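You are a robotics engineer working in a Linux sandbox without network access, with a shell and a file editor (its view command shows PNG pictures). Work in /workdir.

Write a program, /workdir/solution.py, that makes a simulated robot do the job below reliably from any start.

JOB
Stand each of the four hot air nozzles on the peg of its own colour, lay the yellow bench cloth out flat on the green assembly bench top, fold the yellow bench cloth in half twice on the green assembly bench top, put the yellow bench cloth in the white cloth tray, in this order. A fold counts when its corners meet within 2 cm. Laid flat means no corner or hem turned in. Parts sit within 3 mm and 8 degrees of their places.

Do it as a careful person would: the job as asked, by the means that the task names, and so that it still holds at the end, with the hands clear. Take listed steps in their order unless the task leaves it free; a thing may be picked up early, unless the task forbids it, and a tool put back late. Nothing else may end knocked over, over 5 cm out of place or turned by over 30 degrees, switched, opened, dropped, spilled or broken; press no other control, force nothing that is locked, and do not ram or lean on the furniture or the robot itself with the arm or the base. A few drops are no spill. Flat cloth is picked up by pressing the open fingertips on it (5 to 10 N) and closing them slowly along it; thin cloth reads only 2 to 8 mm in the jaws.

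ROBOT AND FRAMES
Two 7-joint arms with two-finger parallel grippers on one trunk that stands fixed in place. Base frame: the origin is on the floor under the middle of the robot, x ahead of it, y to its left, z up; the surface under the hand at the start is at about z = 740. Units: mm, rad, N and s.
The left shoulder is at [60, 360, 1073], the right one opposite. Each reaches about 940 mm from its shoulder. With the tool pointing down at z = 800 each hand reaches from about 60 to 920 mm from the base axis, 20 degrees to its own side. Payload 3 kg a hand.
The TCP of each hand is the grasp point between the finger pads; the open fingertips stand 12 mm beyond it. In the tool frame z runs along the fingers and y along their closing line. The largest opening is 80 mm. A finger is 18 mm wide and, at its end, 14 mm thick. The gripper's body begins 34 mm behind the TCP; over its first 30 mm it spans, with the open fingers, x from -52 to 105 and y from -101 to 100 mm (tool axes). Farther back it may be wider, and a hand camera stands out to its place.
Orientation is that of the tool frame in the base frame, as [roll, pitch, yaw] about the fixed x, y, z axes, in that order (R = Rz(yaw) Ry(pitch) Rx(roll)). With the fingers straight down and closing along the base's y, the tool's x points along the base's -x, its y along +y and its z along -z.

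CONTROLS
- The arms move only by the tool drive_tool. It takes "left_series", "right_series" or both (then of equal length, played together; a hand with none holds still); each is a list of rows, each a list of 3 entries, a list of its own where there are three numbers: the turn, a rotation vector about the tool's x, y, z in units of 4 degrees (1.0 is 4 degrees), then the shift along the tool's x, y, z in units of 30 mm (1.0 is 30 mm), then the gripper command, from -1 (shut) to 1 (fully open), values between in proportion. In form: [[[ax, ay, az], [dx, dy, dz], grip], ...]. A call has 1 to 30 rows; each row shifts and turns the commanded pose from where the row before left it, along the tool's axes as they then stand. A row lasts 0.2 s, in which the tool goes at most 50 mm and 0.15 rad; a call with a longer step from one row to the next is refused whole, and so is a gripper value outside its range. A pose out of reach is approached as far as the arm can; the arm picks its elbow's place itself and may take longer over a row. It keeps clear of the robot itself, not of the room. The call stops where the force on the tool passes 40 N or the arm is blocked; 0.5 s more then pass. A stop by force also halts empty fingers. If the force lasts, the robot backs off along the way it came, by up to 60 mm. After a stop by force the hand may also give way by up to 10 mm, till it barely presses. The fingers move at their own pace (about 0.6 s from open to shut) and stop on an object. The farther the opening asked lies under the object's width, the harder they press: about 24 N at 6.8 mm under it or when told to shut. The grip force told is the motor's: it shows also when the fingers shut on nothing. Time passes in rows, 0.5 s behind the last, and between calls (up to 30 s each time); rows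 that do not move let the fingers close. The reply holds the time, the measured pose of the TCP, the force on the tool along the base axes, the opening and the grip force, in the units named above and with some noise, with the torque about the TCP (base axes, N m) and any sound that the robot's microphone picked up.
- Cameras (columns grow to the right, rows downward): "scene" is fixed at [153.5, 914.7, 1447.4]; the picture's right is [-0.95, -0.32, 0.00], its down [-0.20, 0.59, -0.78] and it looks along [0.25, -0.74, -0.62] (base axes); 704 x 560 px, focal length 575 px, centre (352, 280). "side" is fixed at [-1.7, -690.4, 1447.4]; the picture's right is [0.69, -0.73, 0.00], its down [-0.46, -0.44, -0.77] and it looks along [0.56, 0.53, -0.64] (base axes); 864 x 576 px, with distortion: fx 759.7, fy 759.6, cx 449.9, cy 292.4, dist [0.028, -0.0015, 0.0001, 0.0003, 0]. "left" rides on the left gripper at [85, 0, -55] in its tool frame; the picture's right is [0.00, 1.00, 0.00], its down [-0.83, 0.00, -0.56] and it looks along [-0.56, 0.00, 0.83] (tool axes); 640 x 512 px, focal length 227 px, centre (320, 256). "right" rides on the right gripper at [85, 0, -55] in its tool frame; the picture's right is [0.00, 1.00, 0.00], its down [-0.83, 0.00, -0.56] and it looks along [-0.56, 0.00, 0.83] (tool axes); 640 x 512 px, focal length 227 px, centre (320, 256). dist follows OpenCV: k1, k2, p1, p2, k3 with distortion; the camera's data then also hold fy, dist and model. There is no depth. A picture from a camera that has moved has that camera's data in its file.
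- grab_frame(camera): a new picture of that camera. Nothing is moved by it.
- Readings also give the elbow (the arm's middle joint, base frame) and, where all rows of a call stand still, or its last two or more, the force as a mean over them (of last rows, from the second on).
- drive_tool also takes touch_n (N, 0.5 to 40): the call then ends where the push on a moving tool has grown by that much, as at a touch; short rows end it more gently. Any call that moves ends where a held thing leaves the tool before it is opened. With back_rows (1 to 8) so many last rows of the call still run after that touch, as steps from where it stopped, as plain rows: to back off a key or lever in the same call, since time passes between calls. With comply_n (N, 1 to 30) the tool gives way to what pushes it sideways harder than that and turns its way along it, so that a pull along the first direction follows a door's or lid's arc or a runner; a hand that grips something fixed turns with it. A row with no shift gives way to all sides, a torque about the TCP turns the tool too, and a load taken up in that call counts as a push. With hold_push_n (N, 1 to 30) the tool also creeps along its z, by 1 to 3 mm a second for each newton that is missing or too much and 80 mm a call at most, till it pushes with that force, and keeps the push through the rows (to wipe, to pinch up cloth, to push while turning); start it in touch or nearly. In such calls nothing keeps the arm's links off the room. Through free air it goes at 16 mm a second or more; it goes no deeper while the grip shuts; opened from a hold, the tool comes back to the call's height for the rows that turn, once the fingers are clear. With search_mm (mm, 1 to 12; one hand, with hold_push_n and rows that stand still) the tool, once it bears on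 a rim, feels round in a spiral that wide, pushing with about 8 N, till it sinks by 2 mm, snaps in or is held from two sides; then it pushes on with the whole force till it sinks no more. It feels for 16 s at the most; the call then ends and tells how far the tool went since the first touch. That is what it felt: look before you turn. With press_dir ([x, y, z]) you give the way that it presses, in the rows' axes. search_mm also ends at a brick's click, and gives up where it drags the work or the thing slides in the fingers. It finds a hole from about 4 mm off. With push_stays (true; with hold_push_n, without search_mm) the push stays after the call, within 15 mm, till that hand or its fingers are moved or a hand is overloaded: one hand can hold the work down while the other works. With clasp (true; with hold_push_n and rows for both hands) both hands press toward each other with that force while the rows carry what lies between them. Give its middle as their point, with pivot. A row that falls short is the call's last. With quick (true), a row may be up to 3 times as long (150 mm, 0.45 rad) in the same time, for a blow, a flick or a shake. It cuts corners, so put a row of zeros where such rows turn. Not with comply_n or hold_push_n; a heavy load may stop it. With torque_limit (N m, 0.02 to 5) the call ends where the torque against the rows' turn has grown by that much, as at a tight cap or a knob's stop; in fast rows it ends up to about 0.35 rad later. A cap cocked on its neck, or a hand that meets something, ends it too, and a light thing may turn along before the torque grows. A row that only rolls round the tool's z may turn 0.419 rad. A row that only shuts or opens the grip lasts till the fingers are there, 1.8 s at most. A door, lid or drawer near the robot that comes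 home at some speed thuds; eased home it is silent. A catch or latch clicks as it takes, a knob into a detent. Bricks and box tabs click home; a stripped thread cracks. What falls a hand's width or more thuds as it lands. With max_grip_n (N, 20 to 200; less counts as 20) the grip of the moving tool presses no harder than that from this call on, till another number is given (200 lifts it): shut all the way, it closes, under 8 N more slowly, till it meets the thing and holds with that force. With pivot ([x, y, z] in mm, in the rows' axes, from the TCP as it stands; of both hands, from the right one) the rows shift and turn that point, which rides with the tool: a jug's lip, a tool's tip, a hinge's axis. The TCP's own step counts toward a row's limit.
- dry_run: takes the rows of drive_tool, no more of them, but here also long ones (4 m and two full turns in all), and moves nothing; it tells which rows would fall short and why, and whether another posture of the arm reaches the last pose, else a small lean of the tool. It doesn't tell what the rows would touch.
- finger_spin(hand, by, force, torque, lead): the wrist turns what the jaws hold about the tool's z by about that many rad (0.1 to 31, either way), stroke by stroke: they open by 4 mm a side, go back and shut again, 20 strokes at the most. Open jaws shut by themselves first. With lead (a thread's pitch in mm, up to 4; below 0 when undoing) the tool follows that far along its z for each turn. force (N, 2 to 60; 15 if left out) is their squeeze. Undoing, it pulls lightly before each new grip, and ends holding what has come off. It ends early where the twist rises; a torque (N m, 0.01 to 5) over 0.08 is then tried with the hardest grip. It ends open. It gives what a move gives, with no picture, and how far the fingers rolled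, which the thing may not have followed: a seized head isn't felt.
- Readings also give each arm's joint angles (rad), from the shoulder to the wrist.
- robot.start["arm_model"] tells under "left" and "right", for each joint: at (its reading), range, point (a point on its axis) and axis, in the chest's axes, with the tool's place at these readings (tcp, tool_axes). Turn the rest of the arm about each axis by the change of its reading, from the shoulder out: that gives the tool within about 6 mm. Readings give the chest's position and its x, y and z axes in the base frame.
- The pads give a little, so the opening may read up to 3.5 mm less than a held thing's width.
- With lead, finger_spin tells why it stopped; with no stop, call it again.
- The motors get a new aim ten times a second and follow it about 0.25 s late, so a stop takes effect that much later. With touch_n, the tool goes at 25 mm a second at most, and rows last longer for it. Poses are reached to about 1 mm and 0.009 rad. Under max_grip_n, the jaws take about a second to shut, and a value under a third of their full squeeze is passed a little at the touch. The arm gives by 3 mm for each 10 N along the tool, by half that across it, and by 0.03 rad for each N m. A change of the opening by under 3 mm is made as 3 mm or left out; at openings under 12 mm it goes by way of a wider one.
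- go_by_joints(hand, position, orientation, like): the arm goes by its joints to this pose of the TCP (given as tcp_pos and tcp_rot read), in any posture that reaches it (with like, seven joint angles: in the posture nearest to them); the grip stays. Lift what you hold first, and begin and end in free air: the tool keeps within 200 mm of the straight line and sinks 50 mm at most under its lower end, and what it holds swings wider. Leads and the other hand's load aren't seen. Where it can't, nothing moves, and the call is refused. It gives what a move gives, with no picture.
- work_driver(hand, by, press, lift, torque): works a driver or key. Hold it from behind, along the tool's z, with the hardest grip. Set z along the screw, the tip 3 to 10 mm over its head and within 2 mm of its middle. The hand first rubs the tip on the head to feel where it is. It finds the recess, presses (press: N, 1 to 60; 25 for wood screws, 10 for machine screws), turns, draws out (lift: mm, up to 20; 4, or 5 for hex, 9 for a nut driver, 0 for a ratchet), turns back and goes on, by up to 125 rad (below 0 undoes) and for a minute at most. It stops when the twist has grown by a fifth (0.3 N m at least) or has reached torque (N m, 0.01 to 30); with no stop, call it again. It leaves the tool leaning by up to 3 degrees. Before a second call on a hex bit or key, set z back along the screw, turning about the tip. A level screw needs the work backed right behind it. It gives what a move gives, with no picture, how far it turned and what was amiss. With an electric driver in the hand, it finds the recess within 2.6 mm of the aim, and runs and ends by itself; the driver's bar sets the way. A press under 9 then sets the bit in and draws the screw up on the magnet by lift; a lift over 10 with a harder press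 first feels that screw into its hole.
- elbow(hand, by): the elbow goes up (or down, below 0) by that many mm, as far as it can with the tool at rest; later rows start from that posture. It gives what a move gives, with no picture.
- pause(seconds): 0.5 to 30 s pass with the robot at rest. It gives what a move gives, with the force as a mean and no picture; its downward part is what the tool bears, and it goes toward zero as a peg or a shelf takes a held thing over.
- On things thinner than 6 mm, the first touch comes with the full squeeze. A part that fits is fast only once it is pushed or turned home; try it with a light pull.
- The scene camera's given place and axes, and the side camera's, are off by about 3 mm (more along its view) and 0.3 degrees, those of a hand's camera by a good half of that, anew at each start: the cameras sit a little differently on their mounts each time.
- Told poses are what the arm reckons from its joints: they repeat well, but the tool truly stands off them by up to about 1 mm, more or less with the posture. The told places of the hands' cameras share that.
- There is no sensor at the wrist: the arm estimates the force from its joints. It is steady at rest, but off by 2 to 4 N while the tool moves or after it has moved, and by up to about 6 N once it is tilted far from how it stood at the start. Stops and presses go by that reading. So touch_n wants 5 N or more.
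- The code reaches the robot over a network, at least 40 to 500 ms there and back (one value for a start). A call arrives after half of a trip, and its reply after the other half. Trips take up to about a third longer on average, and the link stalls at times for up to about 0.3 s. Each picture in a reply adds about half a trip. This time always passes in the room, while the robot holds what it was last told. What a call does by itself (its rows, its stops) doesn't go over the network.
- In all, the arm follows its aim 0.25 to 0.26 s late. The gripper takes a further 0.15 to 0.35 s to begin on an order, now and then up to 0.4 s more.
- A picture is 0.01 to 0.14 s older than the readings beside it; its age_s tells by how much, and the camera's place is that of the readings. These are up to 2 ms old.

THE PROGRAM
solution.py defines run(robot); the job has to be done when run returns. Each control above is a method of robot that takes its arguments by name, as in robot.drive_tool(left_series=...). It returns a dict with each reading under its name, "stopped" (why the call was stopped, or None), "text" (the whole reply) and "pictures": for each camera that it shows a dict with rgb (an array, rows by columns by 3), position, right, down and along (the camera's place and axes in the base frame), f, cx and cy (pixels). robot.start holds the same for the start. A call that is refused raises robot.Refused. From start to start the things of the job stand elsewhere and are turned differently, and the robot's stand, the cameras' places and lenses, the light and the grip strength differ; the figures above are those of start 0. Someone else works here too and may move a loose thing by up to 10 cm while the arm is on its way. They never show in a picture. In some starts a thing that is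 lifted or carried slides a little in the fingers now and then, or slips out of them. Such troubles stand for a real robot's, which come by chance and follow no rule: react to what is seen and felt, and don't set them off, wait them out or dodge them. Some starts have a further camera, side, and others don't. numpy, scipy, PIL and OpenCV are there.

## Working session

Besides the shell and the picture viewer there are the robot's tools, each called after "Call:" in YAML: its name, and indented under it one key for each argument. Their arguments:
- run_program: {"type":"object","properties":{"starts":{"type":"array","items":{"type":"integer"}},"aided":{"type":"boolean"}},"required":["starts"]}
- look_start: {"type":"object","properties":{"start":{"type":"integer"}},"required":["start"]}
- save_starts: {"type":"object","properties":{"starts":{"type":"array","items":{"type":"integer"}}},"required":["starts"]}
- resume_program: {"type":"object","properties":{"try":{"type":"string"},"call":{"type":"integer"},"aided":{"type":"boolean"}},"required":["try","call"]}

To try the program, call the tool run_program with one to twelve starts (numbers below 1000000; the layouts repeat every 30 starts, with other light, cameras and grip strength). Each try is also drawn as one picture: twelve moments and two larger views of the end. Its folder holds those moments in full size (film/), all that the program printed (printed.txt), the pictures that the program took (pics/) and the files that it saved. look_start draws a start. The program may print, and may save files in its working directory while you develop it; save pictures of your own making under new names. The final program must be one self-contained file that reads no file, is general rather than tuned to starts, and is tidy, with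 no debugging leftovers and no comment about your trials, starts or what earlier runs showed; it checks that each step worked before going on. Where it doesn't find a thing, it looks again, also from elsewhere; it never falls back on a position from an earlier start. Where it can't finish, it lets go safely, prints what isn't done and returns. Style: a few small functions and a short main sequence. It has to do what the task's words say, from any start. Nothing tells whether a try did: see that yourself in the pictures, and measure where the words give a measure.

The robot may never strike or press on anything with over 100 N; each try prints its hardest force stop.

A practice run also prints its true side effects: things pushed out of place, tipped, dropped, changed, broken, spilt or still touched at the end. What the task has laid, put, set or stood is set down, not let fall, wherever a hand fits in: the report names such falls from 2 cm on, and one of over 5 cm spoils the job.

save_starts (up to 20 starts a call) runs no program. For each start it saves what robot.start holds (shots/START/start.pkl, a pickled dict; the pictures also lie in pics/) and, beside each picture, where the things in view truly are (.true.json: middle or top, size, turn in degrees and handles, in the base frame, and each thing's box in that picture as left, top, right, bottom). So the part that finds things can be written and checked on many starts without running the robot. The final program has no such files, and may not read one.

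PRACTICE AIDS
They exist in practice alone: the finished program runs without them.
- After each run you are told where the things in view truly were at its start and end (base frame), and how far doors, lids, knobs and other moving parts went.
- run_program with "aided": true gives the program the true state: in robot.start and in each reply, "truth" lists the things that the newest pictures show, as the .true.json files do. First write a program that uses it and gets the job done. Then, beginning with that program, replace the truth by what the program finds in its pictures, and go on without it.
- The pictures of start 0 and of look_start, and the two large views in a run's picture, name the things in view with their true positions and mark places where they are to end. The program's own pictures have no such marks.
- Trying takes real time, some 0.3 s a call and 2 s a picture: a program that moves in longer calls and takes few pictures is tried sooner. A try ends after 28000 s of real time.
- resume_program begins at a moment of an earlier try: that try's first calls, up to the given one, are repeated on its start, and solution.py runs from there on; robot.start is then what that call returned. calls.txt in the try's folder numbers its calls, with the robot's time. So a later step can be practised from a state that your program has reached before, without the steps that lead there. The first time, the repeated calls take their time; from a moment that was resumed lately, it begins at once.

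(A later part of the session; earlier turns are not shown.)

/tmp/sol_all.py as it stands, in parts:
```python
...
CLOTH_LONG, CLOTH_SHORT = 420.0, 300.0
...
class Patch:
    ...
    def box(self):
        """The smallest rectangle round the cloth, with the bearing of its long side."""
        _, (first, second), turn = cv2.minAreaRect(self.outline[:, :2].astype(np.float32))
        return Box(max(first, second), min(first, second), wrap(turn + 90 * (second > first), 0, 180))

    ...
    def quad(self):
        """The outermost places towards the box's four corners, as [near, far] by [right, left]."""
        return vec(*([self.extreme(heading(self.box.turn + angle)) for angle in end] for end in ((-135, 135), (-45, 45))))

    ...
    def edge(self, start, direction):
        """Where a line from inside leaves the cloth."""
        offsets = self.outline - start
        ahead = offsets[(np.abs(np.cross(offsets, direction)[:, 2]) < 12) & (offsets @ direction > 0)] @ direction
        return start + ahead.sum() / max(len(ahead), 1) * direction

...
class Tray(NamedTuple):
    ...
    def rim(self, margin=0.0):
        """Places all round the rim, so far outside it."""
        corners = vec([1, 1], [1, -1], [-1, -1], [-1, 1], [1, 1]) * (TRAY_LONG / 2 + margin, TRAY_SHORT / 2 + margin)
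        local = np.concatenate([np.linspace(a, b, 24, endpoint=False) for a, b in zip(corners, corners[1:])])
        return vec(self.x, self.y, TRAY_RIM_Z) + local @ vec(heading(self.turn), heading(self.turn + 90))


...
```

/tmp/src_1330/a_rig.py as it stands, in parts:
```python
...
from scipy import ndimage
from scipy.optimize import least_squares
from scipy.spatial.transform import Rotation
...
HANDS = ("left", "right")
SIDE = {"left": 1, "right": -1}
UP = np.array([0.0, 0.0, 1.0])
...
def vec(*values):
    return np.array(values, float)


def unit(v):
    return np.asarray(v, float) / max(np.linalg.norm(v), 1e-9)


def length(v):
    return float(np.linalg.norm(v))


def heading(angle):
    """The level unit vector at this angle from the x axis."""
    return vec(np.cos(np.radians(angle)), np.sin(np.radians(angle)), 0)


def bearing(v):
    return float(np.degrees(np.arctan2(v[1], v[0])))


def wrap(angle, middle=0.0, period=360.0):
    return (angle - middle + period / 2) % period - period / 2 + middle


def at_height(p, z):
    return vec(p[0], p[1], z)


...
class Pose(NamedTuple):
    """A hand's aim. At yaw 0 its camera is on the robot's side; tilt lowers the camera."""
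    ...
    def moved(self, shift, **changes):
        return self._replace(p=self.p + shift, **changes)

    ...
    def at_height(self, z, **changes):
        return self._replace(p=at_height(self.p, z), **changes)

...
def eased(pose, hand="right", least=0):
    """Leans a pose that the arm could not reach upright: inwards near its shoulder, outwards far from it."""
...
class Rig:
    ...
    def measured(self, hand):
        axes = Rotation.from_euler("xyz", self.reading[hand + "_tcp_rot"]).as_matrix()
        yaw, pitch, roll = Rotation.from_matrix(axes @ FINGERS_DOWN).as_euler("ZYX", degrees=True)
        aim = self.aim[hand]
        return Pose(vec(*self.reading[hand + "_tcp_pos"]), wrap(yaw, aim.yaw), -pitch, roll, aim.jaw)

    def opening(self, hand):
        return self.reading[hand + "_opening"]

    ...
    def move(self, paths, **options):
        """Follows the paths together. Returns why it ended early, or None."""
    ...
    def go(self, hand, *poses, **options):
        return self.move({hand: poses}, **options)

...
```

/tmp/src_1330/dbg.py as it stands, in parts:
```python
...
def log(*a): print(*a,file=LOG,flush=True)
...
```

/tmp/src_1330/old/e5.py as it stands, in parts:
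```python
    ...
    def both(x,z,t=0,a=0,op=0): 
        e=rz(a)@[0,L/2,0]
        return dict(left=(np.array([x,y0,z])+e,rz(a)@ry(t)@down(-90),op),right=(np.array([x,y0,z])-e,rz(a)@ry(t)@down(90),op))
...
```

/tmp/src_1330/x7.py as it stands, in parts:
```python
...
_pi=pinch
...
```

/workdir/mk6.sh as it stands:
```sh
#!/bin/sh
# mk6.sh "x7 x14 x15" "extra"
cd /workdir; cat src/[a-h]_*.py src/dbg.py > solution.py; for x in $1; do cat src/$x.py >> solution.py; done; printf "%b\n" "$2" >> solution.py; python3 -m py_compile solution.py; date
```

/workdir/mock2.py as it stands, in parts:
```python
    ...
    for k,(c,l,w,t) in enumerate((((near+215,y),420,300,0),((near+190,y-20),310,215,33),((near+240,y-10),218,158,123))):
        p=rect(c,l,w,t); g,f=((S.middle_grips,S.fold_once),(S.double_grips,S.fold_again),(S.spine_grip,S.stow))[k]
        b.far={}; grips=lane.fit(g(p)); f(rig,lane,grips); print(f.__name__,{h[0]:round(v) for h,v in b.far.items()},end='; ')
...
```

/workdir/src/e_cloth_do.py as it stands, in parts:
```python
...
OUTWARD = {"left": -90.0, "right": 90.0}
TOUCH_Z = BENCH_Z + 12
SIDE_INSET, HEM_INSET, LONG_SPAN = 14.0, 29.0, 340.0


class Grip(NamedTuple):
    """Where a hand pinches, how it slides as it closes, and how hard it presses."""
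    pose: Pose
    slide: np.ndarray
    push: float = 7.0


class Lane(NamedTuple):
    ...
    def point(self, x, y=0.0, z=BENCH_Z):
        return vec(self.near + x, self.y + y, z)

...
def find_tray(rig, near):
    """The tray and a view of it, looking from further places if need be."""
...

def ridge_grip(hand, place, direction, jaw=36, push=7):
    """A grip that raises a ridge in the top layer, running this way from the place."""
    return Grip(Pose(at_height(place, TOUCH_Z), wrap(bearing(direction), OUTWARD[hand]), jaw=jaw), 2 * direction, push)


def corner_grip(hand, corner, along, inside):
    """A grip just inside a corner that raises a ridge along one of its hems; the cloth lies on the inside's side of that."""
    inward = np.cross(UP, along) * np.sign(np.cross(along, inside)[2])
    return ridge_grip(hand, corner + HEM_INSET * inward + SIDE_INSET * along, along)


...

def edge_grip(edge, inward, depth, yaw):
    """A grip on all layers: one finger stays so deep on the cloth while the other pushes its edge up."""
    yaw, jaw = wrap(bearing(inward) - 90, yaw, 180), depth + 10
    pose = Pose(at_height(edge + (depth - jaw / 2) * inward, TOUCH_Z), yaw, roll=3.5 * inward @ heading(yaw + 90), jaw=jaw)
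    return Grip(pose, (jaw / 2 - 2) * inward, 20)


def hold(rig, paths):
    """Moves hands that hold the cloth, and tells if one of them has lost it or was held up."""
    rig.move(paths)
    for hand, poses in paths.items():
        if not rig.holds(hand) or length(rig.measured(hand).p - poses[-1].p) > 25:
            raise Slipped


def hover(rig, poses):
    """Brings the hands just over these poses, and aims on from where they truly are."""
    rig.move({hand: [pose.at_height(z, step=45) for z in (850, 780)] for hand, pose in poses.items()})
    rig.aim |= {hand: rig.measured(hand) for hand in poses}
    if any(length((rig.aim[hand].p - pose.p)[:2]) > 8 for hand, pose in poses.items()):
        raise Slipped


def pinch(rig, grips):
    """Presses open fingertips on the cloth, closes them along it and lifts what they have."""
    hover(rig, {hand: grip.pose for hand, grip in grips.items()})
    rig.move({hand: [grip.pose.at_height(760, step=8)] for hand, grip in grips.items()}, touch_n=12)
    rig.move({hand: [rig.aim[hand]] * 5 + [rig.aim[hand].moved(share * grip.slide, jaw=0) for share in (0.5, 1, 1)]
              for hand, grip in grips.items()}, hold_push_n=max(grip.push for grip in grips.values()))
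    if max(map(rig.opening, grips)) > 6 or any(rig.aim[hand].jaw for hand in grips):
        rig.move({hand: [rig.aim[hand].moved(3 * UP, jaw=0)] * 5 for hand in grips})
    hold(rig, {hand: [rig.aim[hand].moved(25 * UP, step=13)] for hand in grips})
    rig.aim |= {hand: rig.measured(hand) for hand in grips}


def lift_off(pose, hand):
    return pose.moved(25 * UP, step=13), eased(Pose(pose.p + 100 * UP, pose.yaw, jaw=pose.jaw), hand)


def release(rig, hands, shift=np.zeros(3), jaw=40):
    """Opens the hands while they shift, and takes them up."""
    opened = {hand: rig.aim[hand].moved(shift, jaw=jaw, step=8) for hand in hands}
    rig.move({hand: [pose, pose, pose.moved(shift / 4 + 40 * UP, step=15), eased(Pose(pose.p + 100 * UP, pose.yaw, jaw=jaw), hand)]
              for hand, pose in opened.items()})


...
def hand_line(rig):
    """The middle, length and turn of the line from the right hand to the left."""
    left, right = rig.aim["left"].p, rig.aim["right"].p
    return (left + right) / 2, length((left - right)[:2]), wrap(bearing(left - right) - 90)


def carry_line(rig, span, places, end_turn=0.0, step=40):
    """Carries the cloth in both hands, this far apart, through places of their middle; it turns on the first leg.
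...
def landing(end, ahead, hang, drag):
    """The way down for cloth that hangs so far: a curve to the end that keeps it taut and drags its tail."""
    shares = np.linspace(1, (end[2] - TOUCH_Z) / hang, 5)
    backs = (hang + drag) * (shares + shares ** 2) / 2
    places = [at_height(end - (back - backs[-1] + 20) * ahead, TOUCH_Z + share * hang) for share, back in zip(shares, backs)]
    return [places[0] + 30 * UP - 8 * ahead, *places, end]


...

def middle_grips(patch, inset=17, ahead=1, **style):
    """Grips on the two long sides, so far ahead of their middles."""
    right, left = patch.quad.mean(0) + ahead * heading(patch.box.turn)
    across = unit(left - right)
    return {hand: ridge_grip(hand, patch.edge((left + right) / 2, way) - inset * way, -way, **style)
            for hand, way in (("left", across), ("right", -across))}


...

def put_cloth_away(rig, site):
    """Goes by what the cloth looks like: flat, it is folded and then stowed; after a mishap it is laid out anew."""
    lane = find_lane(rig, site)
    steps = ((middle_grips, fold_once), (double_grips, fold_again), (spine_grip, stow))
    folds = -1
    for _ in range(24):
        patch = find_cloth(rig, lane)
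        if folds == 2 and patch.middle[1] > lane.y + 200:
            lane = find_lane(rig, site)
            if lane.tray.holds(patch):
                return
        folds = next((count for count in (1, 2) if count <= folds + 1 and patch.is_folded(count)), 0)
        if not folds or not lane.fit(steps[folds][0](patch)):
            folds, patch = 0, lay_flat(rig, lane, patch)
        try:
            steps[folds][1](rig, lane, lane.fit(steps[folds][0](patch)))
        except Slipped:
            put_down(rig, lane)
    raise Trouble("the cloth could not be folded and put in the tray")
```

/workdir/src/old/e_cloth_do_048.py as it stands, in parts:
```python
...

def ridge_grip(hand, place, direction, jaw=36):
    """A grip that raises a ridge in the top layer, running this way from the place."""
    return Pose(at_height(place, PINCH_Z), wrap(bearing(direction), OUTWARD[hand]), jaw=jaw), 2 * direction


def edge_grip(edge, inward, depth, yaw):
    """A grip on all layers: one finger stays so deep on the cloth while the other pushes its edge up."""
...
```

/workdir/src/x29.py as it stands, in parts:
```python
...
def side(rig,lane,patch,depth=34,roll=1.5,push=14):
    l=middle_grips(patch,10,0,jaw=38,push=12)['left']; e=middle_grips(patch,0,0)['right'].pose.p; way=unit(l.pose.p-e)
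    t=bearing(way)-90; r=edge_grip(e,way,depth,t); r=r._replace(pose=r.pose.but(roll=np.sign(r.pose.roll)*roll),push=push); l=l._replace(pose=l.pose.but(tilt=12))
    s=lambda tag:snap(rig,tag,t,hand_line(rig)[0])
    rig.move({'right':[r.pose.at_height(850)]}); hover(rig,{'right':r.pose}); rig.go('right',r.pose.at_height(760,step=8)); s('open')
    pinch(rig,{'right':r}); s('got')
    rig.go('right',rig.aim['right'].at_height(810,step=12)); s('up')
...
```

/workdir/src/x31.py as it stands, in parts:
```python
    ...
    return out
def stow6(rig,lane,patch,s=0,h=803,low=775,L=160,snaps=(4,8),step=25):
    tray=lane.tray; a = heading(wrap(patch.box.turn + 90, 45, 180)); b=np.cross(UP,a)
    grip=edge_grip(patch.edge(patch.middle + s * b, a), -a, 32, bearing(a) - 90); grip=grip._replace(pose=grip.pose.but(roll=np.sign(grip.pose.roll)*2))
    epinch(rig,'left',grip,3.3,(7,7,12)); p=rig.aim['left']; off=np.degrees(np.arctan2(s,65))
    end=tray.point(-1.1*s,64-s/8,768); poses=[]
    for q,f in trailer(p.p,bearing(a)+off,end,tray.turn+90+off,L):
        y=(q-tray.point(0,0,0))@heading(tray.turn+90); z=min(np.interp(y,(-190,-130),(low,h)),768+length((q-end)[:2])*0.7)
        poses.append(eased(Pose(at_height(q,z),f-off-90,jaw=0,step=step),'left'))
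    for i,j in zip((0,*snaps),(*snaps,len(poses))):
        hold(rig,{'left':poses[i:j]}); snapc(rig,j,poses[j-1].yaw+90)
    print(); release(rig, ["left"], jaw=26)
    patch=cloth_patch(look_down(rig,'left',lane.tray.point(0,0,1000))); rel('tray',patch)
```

Call:
resume_program:
  try: "094_start16"
  call: 72
  aided: true

```text
start 16: the program ran to its end; ended at 200 s after 16 calls; force stops 0; side effects: none; picture: runs/104_start16/film.png
truly, at the start (base frame, mm): fine nozzle middle [527.0, -242.0, 769.0], turned 98.0 degrees; small nozzle middle [530.0, -377.0, 769.0], turned 6.0 degrees; medium nozzle middle [456.0, -273.0, 769.0], turned -49.0 degrees; wide nozzle middle [398.0, -364.0, 752.0], turned 36.0 degrees; yellow bench cloth middle [544.0, 4.0, 762.0], its own corners [[601.0, 38.0, 741.0], [632.0, -42.0, 755.0], [493.0, -63.0, 741.0], [553.0, 114.0, 741.0]], 17% lying open; green assembly bench top top [700.0, 60.0, 740.0], turned -90.0 degrees; white cloth tray top [592.0, 370.0, 744.0], turned 76.0 degrees; nozzle panel middle [535.0, -300.0, 744.0], turned -90.0 degrees; nozzle rack middle [585.0, -300.0, 760.0], turned -90.0 degrees; cloth tray middle [592.0, 370.0, 755.0], turned -104.0 degrees
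truly, at the end (base frame, mm): fine nozzle middle [527.0, -242.0, 769.0], turned 98.0 degrees; small nozzle middle [530.0, -377.0, 769.0], turned 6.0 degrees; medium nozzle middle [456.0, -273.0, 769.0], turned -49.0 degrees; wide nozzle middle [398.0, -364.0, 752.0], turned 36.0 degrees; yellow bench cloth middle [593.0, 377.0, 748.0], its own corners [[676.0, 285.0, 747.0], [665.0, 279.0, 746.0], [664.0, 287.0, 749.0], [680.0, 289.0, 746.0]], 26% lying open; green assembly bench top top [700.0, 60.0, 740.0], turned -90.0 degrees; white cloth tray top [592.0, 370.0, 744.0], turned 76.0 degrees; cloth tray middle [592.0, 370.0, 755.0], turned -104.0 degrees; nozzle panel middle [535.0, -300.0, 744.0], turned -90.0 degrees; nozzle rack middle [585.0, -300.0, 760.0], turned -90.0 degrees
stow6 {'s': 20, 'h': 820, 'step': 12}
7 11.6 755.2; 8.2
4 top-bot [-8, 8, 1] z 3  16] | 8 top-bot [-8, 12, 2] z 2  18] | 12 top-bot [-8, 12, 2] z 7  19] | 
tray [214. 162. -14.] [[1,-5,7],[-7,5,6],[0,8,9],[6,-8,6]] meet [6, 9, 12, 13, 16, 18]
```

```bash
cd /workdir; rm -rf lock/*; sed -i 's/snaps=(4,8),step=25):/snaps=(4,8),step=25,slope=0.7,depth=32):/; s/length((q-end)\[:2\])\*0.7/length((q-end)[:2])*slope/; s/-a, 32, bearing/-a, depth, bearing/' src/x31.py; ./mk6.sh "x7 x21 x30 x31" "V=[(stow6,dict(s=8,h=880,slope=1.1)),(stow6,dict(s=8,h=840,depth=24)),(stow6,dict(s=8,h=840,low=765,step=40))]"
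```

```text
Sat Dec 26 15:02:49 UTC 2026
```

Call:
resume_program:
  try: "094_start16"
  call: 72
  aided: true

```text
start 16: the program ran to its end; ended at 197 s after 16 calls; force stops 0; side effects: none; picture: runs/105_start16/film.png
truly, at the start (base frame, mm): fine nozzle middle [527.0, -242.0, 769.0], turned 98.0 degrees; small nozzle middle [530.0, -377.0, 769.0], turned 6.0 degrees; medium nozzle middle [456.0, -273.0, 769.0], turned -49.0 degrees; wide nozzle middle [398.0, -364.0, 752.0], turned 36.0 degrees; yellow bench cloth middle [544.0, 4.0, 762.0], its own corners [[601.0, 38.0, 741.0], [632.0, -42.0, 755.0], [493.0, -63.0, 741.0], [553.0, 114.0, 741.0]], 17% lying open; green assembly bench top top [700.0, 60.0, 740.0], turned -90.0 degrees; white cloth tray top [592.0, 370.0, 744.0], turned 76.0 degrees; nozzle panel middle [535.0, -300.0, 744.0], turned -90.0 degrees; nozzle rack middle [585.0, -300.0, 760.0], turned -90.0 degrees; cloth tray middle [592.0, 370.0, 755.0], turned -104.0 degrees
truly, at the end (base frame, mm): fine nozzle middle [527.0, -242.0, 769.0], turned 98.0 degrees; small nozzle middle [530.0, -377.0, 769.0], turned 6.0 degrees; medium nozzle middle [456.0, -273.0, 769.0], turned -49.0 degrees; wide nozzle middle [398.0, -364.0, 752.0], turned 36.0 degrees; yellow bench cloth middle [592.0, 368.0, 749.0], its own corners [[664.0, 267.0, 747.0], [655.0, 263.0, 747.0], [664.0, 287.0, 750.0], [664.0, 277.0, 745.0]], 27% lying open; green assembly bench top top [700.0, 60.0, 740.0], turned -90.0 degrees; white cloth tray top [592.0, 370.0, 744.0], turned 76.0 degrees; cloth tray middle [592.0, 370.0, 755.0], turned -104.0 degrees; nozzle panel middle [535.0, -300.0, 744.0], turned -90.0 degrees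; nozzle rack middle [585.0, -300.0, 760.0], turned -90.0 degrees
stow6 {'s': 8, 'h': 880, 'slope': 1.1}
7 11.6 755.2; 10.6
4 top-bot [-6, 8, 2] z 4  16] | 8 top-bot [-4, 9, 6] z 8  25] | 12 top-bot [2, 5, 2] z 7  26] | 
tray [212. 171. -14.] [[-6,-4,7],[-12,4,7],[14,1,10],[4,-1,5]] meet [10, 10, 11, 17, 20, 26]
```

Call:
resume_program:
  try: "094_start16"
  call: 72
  aided: true

```text
start 16: the program ran to its end; ended at 197 s after 16 calls; force stops 0; side effects: none; picture: runs/106_start16/film.png
truly, at the start (base frame, mm): fine nozzle middle [527.0, -242.0, 769.0], turned 98.0 degrees; small nozzle middle [530.0, -377.0, 769.0], turned 6.0 degrees; medium nozzle middle [456.0, -273.0, 769.0], turned -49.0 degrees; wide nozzle middle [398.0, -364.0, 752.0], turned 36.0 degrees; yellow bench cloth middle [544.0, 4.0, 762.0], its own corners [[601.0, 38.0, 741.0], [632.0, -42.0, 755.0], [493.0, -63.0, 741.0], [553.0, 114.0, 741.0]], 17% lying open; green assembly bench top top [700.0, 60.0, 740.0], turned -90.0 degrees; white cloth tray top [592.0, 370.0, 744.0], turned 76.0 degrees; nozzle panel middle [535.0, -300.0, 744.0], turned -90.0 degrees; nozzle rack middle [585.0, -300.0, 760.0], turned -90.0 degrees; cloth tray middle [592.0, 370.0, 755.0], turned -104.0 degrees
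truly, at the end (base frame, mm): fine nozzle middle [527.0, -242.0, 769.0], turned 98.0 degrees; small nozzle middle [530.0, -377.0, 769.0], turned 6.0 degrees; medium nozzle middle [456.0, -273.0, 769.0], turned -49.0 degrees; wide nozzle middle [398.0, -364.0, 752.0], turned 36.0 degrees; yellow bench cloth middle [590.0, 370.0, 748.0], its own corners [[669.0, 277.0, 747.0], [661.0, 273.0, 746.0], [666.0, 273.0, 747.0], [672.0, 279.0, 746.0]], 26% lying open; green assembly bench top top [700.0, 60.0, 740.0], turned -90.0 degrees; white cloth tray top [592.0, 370.0, 744.0], turned 76.0 degrees; cloth tray middle [592.0, 370.0, 755.0], turned -104.0 degrees; nozzle panel middle [535.0, -300.0, 744.0], turned -90.0 degrees; nozzle rack middle [585.0, -300.0, 760.0], turned -90.0 degrees
stow6 {'s': 8, 'h': 840, 'depth': 24}
7 5.0 755.2; 4.6
4 top-bot [-8, 3, 0] z 2  14] | 8 top-bot [-9, 6, -1] z 2  15] | 12 top-bot [-7, 5, 0] z 6  13] | 
tray [216. 155. -17.] [[2,-1,7],[-4,5,6],[-3,0,7],[5,-4,6]] meet [4, 5, 5, 9, 9, 13]
```

Call:
resume_program:
  try: "094_start16"
  call: 72
  aided: true

```text
start 16: the program ran to its end; ended at 196 s after 16 calls; force stops 0; side effects: none; picture: runs/107_start16/film.png
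truly, at the start (base frame, mm): fine nozzle middle [527.0, -242.0, 769.0], turned 98.0 degrees; small nozzle middle [530.0, -377.0, 769.0], turned 6.0 degrees; medium nozzle middle [456.0, -273.0, 769.0], turned -49.0 degrees; wide nozzle middle [398.0, -364.0, 752.0], turned 36.0 degrees; yellow bench cloth middle [544.0, 4.0, 762.0], its own corners [[601.0, 38.0, 741.0], [632.0, -42.0, 755.0], [493.0, -63.0, 741.0], [553.0, 114.0, 741.0]], 17% lying open; green assembly bench top top [700.0, 60.0, 740.0], turned -90.0 degrees; white cloth tray top [592.0, 370.0, 744.0], turned 76.0 degrees; nozzle panel middle [535.0, -300.0, 744.0], turned -90.0 degrees; nozzle rack middle [585.0, -300.0, 760.0], turned -90.0 degrees; cloth tray middle [592.0, 370.0, 755.0], turned -104.0 degrees
truly, at the end (base frame, mm): fine nozzle middle [527.0, -242.0, 769.0], turned 98.0 degrees; small nozzle middle [530.0, -377.0, 769.0], turned 6.0 degrees; medium nozzle middle [456.0, -273.0, 769.0], turned -49.0 degrees; wide nozzle middle [398.0, -364.0, 752.0], turned 36.0 degrees; yellow bench cloth middle [591.0, 370.0, 748.0], its own corners [[668.0, 273.0, 747.0], [658.0, 269.0, 747.0], [662.0, 282.0, 750.0], [671.0, 276.0, 746.0]], 26% lying open; green assembly bench top top [700.0, 60.0, 740.0], turned -90.0 degrees; white cloth tray top [592.0, 370.0, 744.0], turned 76.0 degrees; cloth tray middle [592.0, 370.0, 755.0], turned -104.0 degrees; nozzle panel middle [535.0, -300.0, 744.0], turned -90.0 degrees; nozzle rack middle [585.0, -300.0, 760.0], turned -90.0 degrees
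stow6 {'s': 8, 'h': 840, 'low': 765, 'step': 40}
7 11.6 755.3; 10.9
4 top-bot [-6, 9, 2] z 4  15] | 8 top-bot [-5, 12, 2] z 2  18] | 12 top-bot [-1, 9, 2] z 8  15] | 
tray [213. 162. -16.] [[-1,-4,7],[-8,5,7],[6,5,10],[3,-6,6]] meet [4, 11, 11, 12, 14, 15]
```

```bash
cd /workdir; rm -rf lock/*; ./mk6.sh "x7 x21 x30 x31" "V=[(stow6,dict(s=0,h=830,depth=19)),(stow6,dict(s=0,h=830,depth=27)),(stow6,dict(s=15,h=830,depth=22))]"
```

```text
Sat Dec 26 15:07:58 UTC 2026
```

Call:
resume_program:
  try: "094_start16"
  call: 72
  aided: true

```text
start 16: the program ran to its end; ended at 202 s after 16 calls; force stops 0; side effects: none; picture: runs/108_start16/film.png
truly, at the start (base frame, mm): fine nozzle middle [527.0, -242.0, 769.0], turned 98.0 degrees; small nozzle middle [530.0, -377.0, 769.0], turned 6.0 degrees; medium nozzle middle [456.0, -273.0, 769.0], turned -49.0 degrees; wide nozzle middle [398.0, -364.0, 752.0], turned 36.0 degrees; yellow bench cloth middle [544.0, 4.0, 762.0], its own corners [[601.0, 38.0, 741.0], [632.0, -42.0, 755.0], [493.0, -63.0, 741.0], [553.0, 114.0, 741.0]], 17% lying open; green assembly bench top top [700.0, 60.0, 740.0], turned -90.0 degrees; white cloth tray top [592.0, 370.0, 744.0], turned 76.0 degrees; nozzle panel middle [535.0, -300.0, 744.0], turned -90.0 degrees; nozzle rack middle [585.0, -300.0, 760.0], turned -90.0 degrees; cloth tray middle [592.0, 370.0, 755.0], turned -104.0 degrees
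truly, at the end (base frame, mm): fine nozzle middle [527.0, -242.0, 769.0], turned 98.0 degrees; small nozzle middle [530.0, -377.0, 769.0], turned 6.0 degrees; medium nozzle middle [456.0, -273.0, 769.0], turned -49.0 degrees; wide nozzle middle [398.0, -364.0, 752.0], turned 36.0 degrees; yellow bench cloth middle [589.0, 372.0, 748.0], its own corners [[666.0, 278.0, 746.0], [659.0, 275.0, 746.0], [664.0, 273.0, 747.0], [669.0, 281.0, 745.0]], 26% lying open; green assembly bench top top [700.0, 60.0, 740.0], turned -90.0 degrees; white cloth tray top [592.0, 370.0, 744.0], turned 76.0 degrees; cloth tray middle [592.0, 370.0, 755.0], turned -104.0 degrees; nozzle panel middle [535.0, -300.0, 744.0], turned -90.0 degrees; nozzle rack middle [585.0, -300.0, 760.0], turned -90.0 degrees
stow6 {'s': 0, 'h': 830, 'depth': 19}
7 5.0 755.3; 4.6
4 top-bot [-7, 4, 0] z 3  14] | 8 top-bot [-6, 5, -2] z 2  14] | 12 top-bot [-7, 4, 1] z 6  12] | 
tray [215. 155. -17.] [[2,-1,6],[-3,5,6],[-4,-1,7],[5,-3,5]] meet [4, 5, 5, 8, 10, 12]
```

Call:
resume_program:
  try: "094_start16"
  call: 72
  aided: true

```text
start 16: the program ran to its end; ended at 201 s after 16 calls; force stops 0; side effects: none; picture: runs/109_start16/film.png
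truly, at the start (base frame, mm): fine nozzle middle [527.0, -242.0, 769.0], turned 98.0 degrees; small nozzle middle [530.0, -377.0, 769.0], turned 6.0 degrees; medium nozzle middle [456.0, -273.0, 769.0], turned -49.0 degrees; wide nozzle middle [398.0, -364.0, 752.0], turned 36.0 degrees; yellow bench cloth middle [544.0, 4.0, 762.0], its own corners [[601.0, 38.0, 741.0], [632.0, -42.0, 755.0], [493.0, -63.0, 741.0], [553.0, 114.0, 741.0]], 17% lying open; green assembly bench top top [700.0, 60.0, 740.0], turned -90.0 degrees; white cloth tray top [592.0, 370.0, 744.0], turned 76.0 degrees; nozzle panel middle [535.0, -300.0, 744.0], turned -90.0 degrees; nozzle rack middle [585.0, -300.0, 760.0], turned -90.0 degrees; cloth tray middle [592.0, 370.0, 755.0], turned -104.0 degrees
truly, at the end (base frame, mm): fine nozzle middle [527.0, -242.0, 769.0], turned 98.0 degrees; small nozzle middle [530.0, -377.0, 769.0], turned 6.0 degrees; medium nozzle middle [456.0, -273.0, 769.0], turned -49.0 degrees; wide nozzle middle [398.0, -364.0, 752.0], turned 36.0 degrees; yellow bench cloth middle [590.0, 373.0, 748.0], its own corners [[666.0, 278.0, 746.0], [659.0, 275.0, 746.0], [664.0, 274.0, 747.0], [668.0, 281.0, 745.0]], 26% lying open; green assembly bench top top [700.0, 60.0, 740.0], turned -90.0 degrees; white cloth tray top [592.0, 370.0, 744.0], turned 76.0 degrees; cloth tray middle [592.0, 370.0, 755.0], turned -104.0 degrees; nozzle panel middle [535.0, -300.0, 744.0], turned -90.0 degrees; nozzle rack middle [585.0, -300.0, 760.0], turned -90.0 degrees
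stow6 {'s': 0, 'h': 830, 'depth': 27}
7 5.0 755.4; 4.6
4 top-bot [-9, 4, 0] z 2  15] | 8 top-bot [-8, 6, -2] z 2  16] | 12 top-bot [-6, 4, 1] z 6  11] | 
tray [216. 155. -18.] [[1,-1,6],[-4,4,6],[-3,-1,7],[5,-2,5]] meet [4, 5, 5, 8, 8, 11]
```

Call:
resume_program:
  try: "094_start16"
  call: 72
  aided: true

```text
start 16: the program ran to its end; ended at 197 s after 16 calls; force stops 0; side effects: none; picture: runs/110_start16/film.png
truly, at the start (base frame, mm): fine nozzle middle [527.0, -242.0, 769.0], turned 98.0 degrees; small nozzle middle [530.0, -377.0, 769.0], turned 6.0 degrees; medium nozzle middle [456.0, -273.0, 769.0], turned -49.0 degrees; wide nozzle middle [398.0, -364.0, 752.0], turned 36.0 degrees; yellow bench cloth middle [544.0, 4.0, 762.0], its own corners [[601.0, 38.0, 741.0], [632.0, -42.0, 755.0], [493.0, -63.0, 741.0], [553.0, 114.0, 741.0]], 17% lying open; green assembly bench top top [700.0, 60.0, 740.0], turned -90.0 degrees; white cloth tray top [592.0, 370.0, 744.0], turned 76.0 degrees; nozzle panel middle [535.0, -300.0, 744.0], turned -90.0 degrees; nozzle rack middle [585.0, -300.0, 760.0], turned -90.0 degrees; cloth tray middle [592.0, 370.0, 755.0], turned -104.0 degrees
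truly, at the end (base frame, mm): fine nozzle middle [527.0, -242.0, 769.0], turned 98.0 degrees; small nozzle middle [530.0, -377.0, 769.0], turned 6.0 degrees; medium nozzle middle [456.0, -273.0, 769.0], turned -49.0 degrees; wide nozzle middle [398.0, -364.0, 752.0], turned 36.0 degrees; yellow bench cloth middle [588.0, 369.0, 748.0], its own corners [[669.0, 277.0, 747.0], [661.0, 274.0, 747.0], [667.0, 274.0, 748.0], [672.0, 280.0, 746.0]], 26% lying open; green assembly bench top top [700.0, 60.0, 740.0], turned -90.0 degrees; white cloth tray top [592.0, 370.0, 744.0], turned 76.0 degrees; cloth tray middle [592.0, 370.0, 755.0], turned -104.0 degrees; nozzle panel middle [535.0, -300.0, 744.0], turned -90.0 degrees; nozzle rack middle [585.0, -300.0, 760.0], turned -90.0 degrees
stow6 {'s': 15, 'h': 830, 'depth': 22}
7 5.0 755.4; 4.6
4 top-bot [-7, 4, 0] z 2  14] | 8 top-bot [-9, 5, 0] z 2  16] | 12 top-bot [-7, 6, 1] z 7  13] | 
tray [216. 155. -15.] [[1,-1,7],[-4,5,7],[-2,0,8],[5,-4,6]] meet [4, 4, 6, 8, 9, 13]
```

```bash
cd /workdir; for d in runs/06[0-9]* runs/07* runs/08*; do [ -f $d/log.txt ] && awk -v d=$(basename $d) '/^STEP fold_once/{s="f1"} /^STEP fold_again/{s="f2"} /NOTE o[0-9]/{out=out" "s":"$2} END{if(out!="")print d,out}' $d/log.txt; done; python3 cs.py '088_start19' | cut -c1-330; grep -n "STEP fold_once" -A7 runs/088_start19/log.txt | cut -c1-200 | head -40
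```

```text
063_start10  f1:o2.2,2.2 f2:o2.9,2.9
063_start20  f1:o2.4,2.7 f2:o3.5,5.1
063_start22  f1:o2.2,2.2 f2:o4.0,6.1
088_start16  f1:o2.6,2.6 f2:o4.0,4.0
088_start19  f1:o2.4,2.4 f2:o4.3,3.5
088_start3  f1:o2.4,2.4 f2:o3.5,4.6
088_start7  f1:o2.6,2.6 f2:o3.8,4.9
== 088_start19
 put_cloth_away lane (372.0,51.3,Tray(647.5,414.6,6.4))
#8 [184,175,-58] mid [569,56] A19712 0.16 diagonal p36:2 l p44:3 r412 short_hem p36:2 spread:180
#39 [395,303,-5] mid [594,29] A114501 blunt -6/0/3/1 flaw 6/16/29/45 0.9 s:26 s:26
#47 [425,304,-7] mid [585,26] A115473 blunt -27/1/3/1 flaw 6/46/31/9 0.91 s:26 s:26 s:26 s:26
#60 [426,308,-4] mid [566,27] A126130 blunt -1/6/3/2 flaw 8/9/11/16 L [407,419] W [299,299] [0]  meet [294,296,403,412,499,507] 0.99 smooth
#65 [424,306,-5] mid [595,27] A126530 blunt 1/6/1/4 flaw 2/6/9/5 L [415,416] W [295,295] [0] FLAT meet [292,295,412,412,502,509] 1.0 fold_once at[[-206,141,11],[-208,-151,3],[204,-150,1],[206,145,1]] p36:2+36:0 SLIP#69[hold<pinch<pinch<fold<fold<fold_once]
#75 [420,306,-5] mid [596,28] A121698 blunt 1/7/1/4 flaw 4/4/36/6 L [416,383] W [295,296] []  meet [293,295,378,414,490,497] 0.96 p36:2+36:2 spread:90 F#82
#87 [428,271,2] mid [601,41] A111952 blunt 6/1/7/-6 flaw 46/38/14/12 0.88 s:26 s:26 s:26
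#95 [422,305,3] mid [602,58] A125237 blunt 7/4/6/3 flaw 9/8/12/12 L [415,405] W [291,289] [0] FLAT meet [290,292,402,414,501,501] 0.99 fold_once at[[-209,-140,1],[-203,152,1],[199,151,3],[205,-139,1]] p36:2+36:0 SLIP#99[hold<pinch<pinch<fold<fold<fold_once]
#105 [419,313,3] mid [603,59] A121287 blunt 7/3/5/5 flaw 5/8/49/19 L [413,374] W [292,294] []  meet [293,293,371,413,488,489] 0.95 p36:2+36:2 spread:-180
#116 [397,304,0.9] mid [603,54] A118187 blunt 0/2/5/3 flaw 7/6/32/29 0.93 s:26 s:26
#124 [426,302,0.9] mid [587,54] A126731 blunt 2/3/4/3 flaw 7/6/6/5 L [416,417] W [291,296] [0] FLAT meet [289,293,410,414,504,505] 1.0 fold_once at[[201,-144,10],[204,149,5],[-210,147,1],[-209,-142,3]] p36:2+36:2 o2.4,2.4
#135 [305,216,29] mid [554,42] A64703 L [300,298] W [206,206] [1]  meet [7,10,293,293,296,296] 0.51 fold_again at[[-145,-95,11],[148,-98,7],[151,-98,1],[-145,-97,1]] p80:4+80:3 o4.3,3.5 rfar
#146 [218,172,-60] mid [627,49] A34685 L [190,214] W [151,168] []  meet [11,13,19,30,32,40] 0.27 diagonal p36:3 r larm p44:44 SLIP#160[hover<pinch<pinch<take_tip<take_tip<take_diagonal<lay_flat] larm
#168 [162,151,12] mid [564,89] A19245 0.15 diagonal p36:2 l p44:2 r282 p36:0 SLIP#194[hold<pinch<pinch<take_tip<take_tip<take_diagonal<lay_flat]
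#201 [249,162,-49] mid [587,40] A29984 0.24 withdraw
   [1398] #203 t=525.3 driv
89:STEP fold_once t=165.6 #65
90-   NOTE at[[-206,141,11],[-208,-151,3],[204,-150,1],[206,145,1]]
91-[ 434] #66 t=169.9 drive  |l [610.0, 160.0, 779.1] F[-0.5, -1.3, 1.1] o35.6 q[0.4, 0.6, -0.1, 2.1, 0.1, 0.5, -1.4] |r [583.2, -103.1, 779.2] F[0.3, 0.8, -0.6] o35.9 q[0.3, 0.6, 0.2, 2.1, -0.2, 0.5,
92-[ 436] #67 t=171.3 drive  |l [611.6, 160.8, 760.7] F[0.6, -0.7, 1.0] o35.6 q[0.4, 0.6, -0.1, 2.0, 0.1, 0.4, -1.4] |r [583.4, -103.7, 761.1] F[-0.5, -0.3, 2.6] o35.9 q[0.3, 0.6, 0.1, 2.1, -0.2, 0.5,
93-[ 441] #68 t=174.0 drive  |l [611.5, 158.1, 754.4] F[-0.2, 1.2, 4.8] o1.9 q[0.4, 0.7, -0.1, 2.0, 0.1, 0.4, -1.4] |r [583.5, -101.9, 754.0] F[0.7, 1.0, 4.0] o0.0 q[0.3, 0.7, 0.1, 2.0, -0.2, 0.4, -0.
94-[ 448] #69 t=175.0 drive  |l [611.1, 158.7, 776.6] F[0.4, 0.4, -1.3] o1.9 q[0.4, 0.6, -0.1, 2.1, 0.1, 0.5, -1.4] |r [583.2, -102.3, 777.0] F[2.0, 0.5, -0.1] o0.0 q[0.3, 0.6, 0.1, 2.1, -0.2, 0.5, -0
95-   NOTE p36:2+36:0
96-SLIPPED hold:943 < pinch:962 < pinch:1363 < fold:1192 < fold:1380 < fold_once:1200 < put_cloth_away:1246
--
131:STEP fold_once t=243.8 #95
132-   NOTE at[[-209,-140,1],[-203,152,1],[199,151,3],[205,-139,1]]
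133-[ 595] #96 t=247.5 drive  |l [597.1, 190.7, 780.7] F[-1.6, 0.7, -0.4] o35.6 q[0.2, 0.6, 0.1, 2.1, -0.1, 0.4, -1.2] |r [611.8, -74.3, 780.7] F[0.3, 1.1, -0.9] o35.6 q[0.3, 0.7, 0.2, 1.9, -0.3, 0.6,
134-[ 598] #97 t=248.9 drive  |l [596.3, 190.5, 759.7] F[-0.4, -1.2, -0.7] o35.6 q[0.2, 0.6, 0.1, 2.1, -0.1, 0.4, -1.2] |r [612.2, -75.4, 760.6] F[0.8, 0.3, 2.6] o35.6 q[0.3, 0.7, 0.2, 1.9, -0.3, 0.5,
135-[ 604] #98 t=251.6 drive  |l [597.4, 188.0, 754.2] F[-0.5, 0.5, 3.8] o2.4 q[0.2, 0.6, 0.1, 2.1, -0.1, 0.4, -1.1] |r [611.2, -73.6, 754.7] F[-0.4, -2.1, 1.8] o0.0 q[0.3, 0.7, 0.2, 1.9, -0.3, 0.5, -
136-[ 607] #99 t=252.7 drive  |l [596.0, 188.5, 775.5] F[-0.2, 0.9, -2.4] o2.4 q[0.2, 0.6, 0.1, 2.1, -0.1, 0.4, -1.1] |r [611.6, -74.1, 779.4] F[-0.3, 1.6, -1.1] o0.0 q[0.3, 0.7, 0.2, 1.9, -0.3, 0.6, 
137-   NOTE p36:2+36:0
138-SLIPPED hold:943 < pinch:962 < pinch:1363 < fold:1192 < fold:1380 < fold_once:1200 < put_cloth_away:1246
--
171:STEP fold_once t=316.8 #124
172-   NOTE at[[201,-144,10],[204,149,5],[-210,147,1],[-209,-142,3]]
173-[ 755] #125 t=320.5 drive  |l [584.9, 188.6, 779.0] F[-0.1, -0.4, 0.6] o35.9 q[0.1, 0.5, 0.2, 2.2, -0.2, 0.4, -1.1] |r [588.9, -78.9, 780.4] F[-0.8, 0.0, 0.8] o35.9 q[0.5, 0.6, 0.0, 2.0, -0.0, 0.5
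174-[ 757] #126 t=322.0 drive  |l [583.9, 188.2, 761.0] F[-1.4, -0.3, 1.6] o35.9 q[0.1, 0.6, 0.2, 2.2, -0.2, 0.4, -1.1] |r [589.1, -78.8, 760.5] F[-0.9, -0.4, 0.2] o35.9 q[0.5, 0.7, 0.0, 2.0, -0.0, 0.
175-[ 763] #127 t=324.7 drive  |l [584.1, 186.1, 754.0] F[-0.5, -0.5, 6.7] o2.4 q[0.2, 0.6, 0.1, 2.2, -0.2, 0.4, -1.1] |r [589.3, -77.3, 754.0] F[-3.1, -2.3, 6.9] o2.4 q[0.5, 0.7, 0.0, 2.0, -0.0, 0.5,
176-[ 766] #128 t=325.7 drive  |l [583.8, 186.2, 776.7] F[-1.2, -1.0, -2.3] o2.4 q[0.1, 0.5, 0.2, 2.2, -0.2, 0.4, -1.1] |r [588.8, -77.4, 775.6] F[0.2, 1.2, -1.0] o2.4 q[0.5, 0.6, 0.0, 2.0, -0.0, 0.5,
177-   NOTE p36:2+36:2
178-[ 774] #129 t=328.0 drive  |l [583.8, 187.6, 991.3] F[0.7, 0.3, -1.2] o2.4 q[0.1, 0.1, 0.3, 2.2, -0.0, 0.9, -1.2] |r [588.9, -78.2, 992.2] F[-0.4, 0.5, -0.5] o2.4 q[0.4, 0.2, 0.0, 2.0, -0.0, 0.9, 
```

```bash
cd /workdir; cp -r src /tmp/src_1520; python3 - <<'EOF'
import re
p='src/e_cloth_do.py'; s=open(p).read()
def sub(a,b):
    global s
    assert s.count(a)==1,(s.count(a),a); s=s.replace(a,b)
def block(start,end,new):
    global s
    i=s.index(start); j=s.index(end,i); s=s[:i]+new+s[j:]
sub('''    """Where a hand pinches, how it slides as it closes, and how hard it presses."""
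    pose: Pose
    slide: np.ndarray
    push: float = 7.0
''','''    """Where a hand pinches, how it slides as it closes, and the least opening that shows a catch."""
    pose: Pose
    slide: np.ndarray
    least: float = ONE_LAYER
''')
sub("SIDE_INSET, HEM_INSET, LONG_SPAN = 14.0, 29.0, 340.0\n","SIDE_INSET, HEM_INSET, LONG_SPAN = 14.0, 29.0, 340.0\nONE_LAYER, TWO_LAYERS = 0.7, 3.3\n")
block("def ridge_grip","def corner_grip",'''def ridge_grip(hand, place, direction, jaw=36):
    """A grip that raises a ridge in the cloth, running this way from the place."""
    return Grip(Pose(at_height(place, TOUCH_Z), wrap(bearing(direction), OUTWARD[hand]), jaw=jaw), 2 * direction)


''')
block("def edge_grip","def hold(","")
block("def pinch","def lift_off",'''def nip(rig, hand, grip):
    """Presses the open fingertips on the cloth and closes them along it; if they catch too little, again with another push."""
    for push in (7, 5, 10, 7):
        pose = rig.aim[hand]
        rig.go(hand, *[pose] * 4, *(pose.moved(min(row / 4, 1) * grip.slide, jaw=0) for row in range(1, 7)), hold_push_n=push)
        if rig.opening(hand) > 6 or rig.aim[hand].jaw:
            rig.go(hand, *[rig.aim[hand].moved(3 * UP, jaw=0)] * 5)
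        if rig.opening(hand) > grip.least:
            return
        rig.go(hand, *[rig.aim[hand].moved(-grip.slide, jaw=grip.pose.jaw)] * 3)
    raise Slipped


def pinch(rig, grips):
    """Takes these grips, the right hand's first, and lifts what the hands have."""
    hover(rig, {hand: grip.pose for hand, grip in grips.items()})
    rig.move({hand: [grip.pose.at_height(760, step=8)] for hand, grip in grips.items()}, touch_n=12)
    for hand in sorted(grips, key=SIDE.get):
        nip(rig, hand, grips[hand])
    hold(rig, {hand: [rig.aim[hand].moved(25 * UP, step=13)] for hand in grips})
    rig.aim |= {hand: rig.measured(hand) for hand in grips}


''')
block("def middle_grips","def put_cloth_away",'''def middle_grips(patch, inset=17, ahead=1):
    """Grips on the two long sides, so far ahead of their middles."""
    right, left = patch.quad.mean(0) + ahead * heading(patch.box.turn)
    across = unit(left - right)
    return {hand: ridge_grip(hand, patch.edge((left + right) / 2, way) - inset * way, -way)
            for hand, way in (("left", across), ("right", -across))}


def double_grips(patch):
    """Grips for the second fold. The right hand is at the two loose hems and has to catch both."""
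    return {hand: Grip(grip.pose, np.zeros(3), TWO_LAYERS if hand == "right" else ONE_LAYER)
            for hand, grip in middle_grips(patch, 12, 0).items()}


def crease_grip(patch, depth=22):
    """A grip on the middle of the second fold: one finger stays so deep on the cloth while the other turns its edge up."""
    out, jaw = heading(wrap(patch.box.turn + 90, 45, 180)), depth + 10
    place = at_height(patch.edge(patch.middle, out) - (depth - jaw / 2) * out, TOUCH_Z)
    return {"left": Grip(Pose(place, bearing(out) - 90, roll=-2, jaw=jaw), (2 - jaw / 2) * out, TWO_LAYERS)}


def fold(rig, grips, hang, end, direction):
    """Lifts the cloth by its middle line until the halves hang together, and draws it down on its side."""
    pinch(rig, grips)
    middle, span, turn = hand_line(rig)
    places = landing(end, heading(direction), hang, 50)
    carry_line(rig, span + 3, [at_height(middle, places[0][2])], turn, 30)
    carry_line(rig, span + 3, places, wrap(direction, 0, 180), 30)
    release(rig, HANDS, 8 * heading(direction))


def fold_once(rig, lane, grips):
    fold(rig, grips, CLOTH_LONG / 2, lane.point(137, 71, 764), 120)


def fold_again(rig, lane, grips):
    fold(rig, grips, CLOTH_SHORT / 2, lane.point(280, 15, 765), 30)


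def tow_path(start, tray, hitch=160):
    """The hand's poses that take the tail of the folded cloth along a smooth curve, and its front over the rim."""
    end, ways = tray.point(0, 62, 768), vec(heading(start.yaw + 90), heading(tray.turn + 90))
    tails = vec(start.p, end) - hitch * ways
    curve = CubicHermiteSpline((0, 1), tails, length(tails[1] - tails[0]) * ways)
    for share in np.linspace(0, 1, 13)[1:]:
        way = unit(curve(share, 1))
        place = curve(share) + hitch * way
        z = np.interp((place - end) @ ways[1], (-255, -195, -90, 0), (775, 830, 830, end[2]))
        yield eased(Pose(at_height(place, z), wrap(bearing(way) - 90), jaw=0, step=25), "left")


def stow(rig, lane, grips):
    """Tows the folded cloth into the tray by its second fold."""
    tray, _ = find_tray(rig, lane.tray.point(0, 0, 0))
    pinch(rig, grips)
    hold(rig, {"left": list(tow_path(rig.aim["left"], tray))})
    release(rig, ["left"], jaw=26)


''')
sub("(spine_grip, stow)","(crease_grip, stow)")
open(p,'w').write(s)
p='src/a_rig.py'; s=open(p).read()
sub("from scipy.optimize","from scipy.interpolate import CubicHermiteSpline\nfrom scipy.optimize"); open(p,'w').write(s)
EOF
sed -i 's/S.spine_grip/S.crease_grip/' mock2.py; cat mock.py | head -40; ls shots | head -40 | tr '\n' ' '
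cat > src/x14.py <<'EOF'
def fold(rig, grips, hang, end, direction,_f=fold):
    _f(rig,grips,hang,end,direction)
def nip(rig,hand,grip,_f=nip):
    n=SPY.n
    try: _f(rig,hand,grip)
    finally: log('   NOTE',f"{hand[0]}{rig.opening(hand)}"+'*'*(SPY.n-n-1))
def pinch(rig,grips): _pi(rig,grips)
EOF
python3 mock2.py x7 x14
```

```text
# offline smoke test of the cloth steps with a perfect robot and synthetic patches
from dev import *
import types
src=''.join(open(f).read() for f in sorted(glob.glob('src/[a-h]_*.py')))
S=types.ModuleType('S'); exec(compile(src,'sol','exec'),S.__dict__)
from scipy.spatial.transform import Rotation as R
class Bot:
    class Refused(Exception): pass
    def __init__(s):
        s.st={'left':[np.array([606,211,995.]),S.FINGERS_DOWN.copy()],'right':[np.array([570,-272,1051.]),S.FINGERS_DOWN.copy()]}; s.start=s.rep(); s.rows=0; s.far={}
    def rep(s):
        d={'stopped':None}
        for h,(p,A) in s.st.items(): d.update({h+'_tcp_pos':p.tolist(),h+'_tcp_rot':R.from_matrix(A).as_euler('xyz').tolist(),h+'_opening':4,h+'_joint angles':[0]*7})
        return d
    def drive_tool(s,**k):
        for h in S.HANDS:
            for t,d,g in k.get(h+'_series',[]):
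                p,A=s.st[h]; assert np.linalg.norm(d)*30<=50 and np.radians(np.linalg.norm(t)*4)<=.15,(t,d)
                s.st[h]=[p+A@np.array(d)*30,A@R.from_rotvec(np.array(t)*4,degrees=True).as_matrix()]
                p,A=s.st[h]; w=p-210*A[:,2]; s.far[h]=max(s.far.get(h,0),np.linalg.norm((p-S.SHOULDER[h])[:2]))
        s.rows+=len(k.get('left_series') or k['right_series'])+2.5
        return s.rep()
def rect(c,l,w,turn):
    o=S.MAP-S.vec(*c,742); return S.Patch((abs(o@S.heading(turn))<l/2)&(abs(o@S.heading(turn+90))<w/2))
if __name__=='__main__':
  for near,y,tray in ((372,32,S.Tray(619,380,-3)),(350,-62,S.Tray(470,275,19)),(380,100,S.Tray(682,450,-19)),(380,-62,S.Tray(682,280,19))):
    b=Bot(); rig=S.Rig(b); lane=S.Lane(near,y,tray,np.array([[0,0,-999,1.]])); S.find_tray=lambda r,n:(tray,None)
    for k,(c,l,w,t) in enumerate((((near+215,y),420,300,0),((near+190,y-20),310,215,33),((near+125,y-60),218,158,123))):
        p=rect(c,l,w,t); g,f=((S.middle_grips,S.fold_once),(S.end_grips,S.fold_again),(S.closed_corner_grip,S.stow))[k]
        b.far={}; b.rows=0; grips=g(p); f(rig,lane,p,grips)
        print(near,y,f.__name__,[p.is_folded(i) for i in range(3)],lane.allows(grips),{h:(np.round(q.p[:2]).tolist(),round(q.yaw)) for h,(q,_) in grips.items()},{h:round(v) for h,v in b.far.items()},b.rows*.2)
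    p=rect((near+215,y),420,300,0); b.far={}; print(S.short_hem_grips(p) is not None,lane.contains(p)); S.lay_out(rig,lane,p,S.UP); S.smooth(rig,lane,p); print(b.far); S.cloth_patch=lambda v:rect((near+230,y),480,60,38); rig.look=lambda h:None; b.far={}; S.take_diagonal(rig,lane,rect((near+200,y+50),200,150,20),S.UP); S.cloth_patch=lambda v:rect((near+200,y),300,200,90); S.take_short_hem(rig,lane); print(b.far); S.put_down(rig,lane); S.withdraw(rig)
0 1 10 11 12 13 14 15 16 17 18 19 2 20 21 22 23 24 25 26 27 28 29 3 4 5 6 7 8 9 374 20 0 2 {'l': ([765.0, 154.0], -90, [415.0, 154.0], -90), 'r': ([765.0, -114.0], 90, [415.0, -114.0], 90)} {'l': 832, 'r': 843} 20 100
374 20 180 2 {'l': ([407.0, 154.0], -90, [767.0, 154.0], -90), 'r': ([407.0, -114.0], 90, [767.0, -114.0], 90)} {'l': 781, 'r': 794} 20 101
374 20 90 2 {'l': ([780.0, 139.0], 0, [785.0, -96.0], 0), 'r': ([392.0, 139.0], 0, [397.0, -96.0], 0)} {'l': 858, 'r': 769} 19 106
374 20 -90 2 {'l': ([392.0, -99.0], 0, [397.0, 136.0], 0), 'r': ([780.0, -99.0], 0, [785.0, 136.0], 0)} {'l': 753, 'r': 880} 19 100
g {'l': 834, 'r': 586}; g {'l': 603, 'r': 724}; g {'l': 689}; {'left': -90, 'right': 90}
the cloth could not be laid flat
350 -77 0 2 {'l': ([741.0, 57.0], -90, [391.0, 57.0], -90), 'r': ([741.0, -211.0], 90, [391.0, -211.0], 90)} {'l': 839, 'r': 796} 20 98
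350 -77 180 2 {'l': ([383.0, 57.0], -90, [743.0, 57.0], -90), 'r': ([383.0, -211.0], 90, [743.0, -211.0], 90)} {'l': 792, 'r': 744} 19 99
350 -77 90 2 {'l': ([756.0, 42.0], 0, [761.0, -193.0], 0), 'r': ([368.0, 42.0], 0, [373.0, -193.0], 0)} {'l': 895, 'r': 712} 19 107
350 -77 -90 2 {'l': ([368.0, -196.0], 0, [373.0, 39.0], 0), 'r': ([756.0, -196.0], 0, [761.0, 39.0], 0)} {'l': 772, 'r': 808} 19 100
g {'l': 871, 'r': 529}; g {'l': 626, 'r': 664}; g {'l': 718}; {'left': -90, 'right': 90}
the cloth could not be laid flat
372 78 0 2 {'l': ([763.0, 212.0], -90, [413.0, 212.0], -90), 'r': ([763.0, -56.0], 90, [413.0, -56.0], 90)} {'l': 818, 'r': 860} 20 100
372 78 180 2 {'l': ([405.0, 212.0], -90, [765.0, 212.0], -90), 'r': ([405.0, -56.0], 90, [765.0, -56.0], 90)} {'l': 765, 'r': 813} 20 102
372 78 90 2 {'l': ([778.0, 197.0], 0, [783.0, -38.0], 0), 'r': ([390.0, 197.0], 0, [395.0, -38.0], 0)} {'l': 827, 'r': 792} 20 106
372 78 -90 2 {'l': ([390.0, -41.0], 0, [395.0, 194.0], 0), 'r': ([778.0, -41.0], 0, [783.0, 194.0], 0)} {'l': 733, 'r': 913} 19 100
g {'l': 803, 'r': 611}; g {'l': 580, 'r': 749}; g {'l': 663}; {'left': -90, 'right': 90}
the cloth could not be laid flat
```

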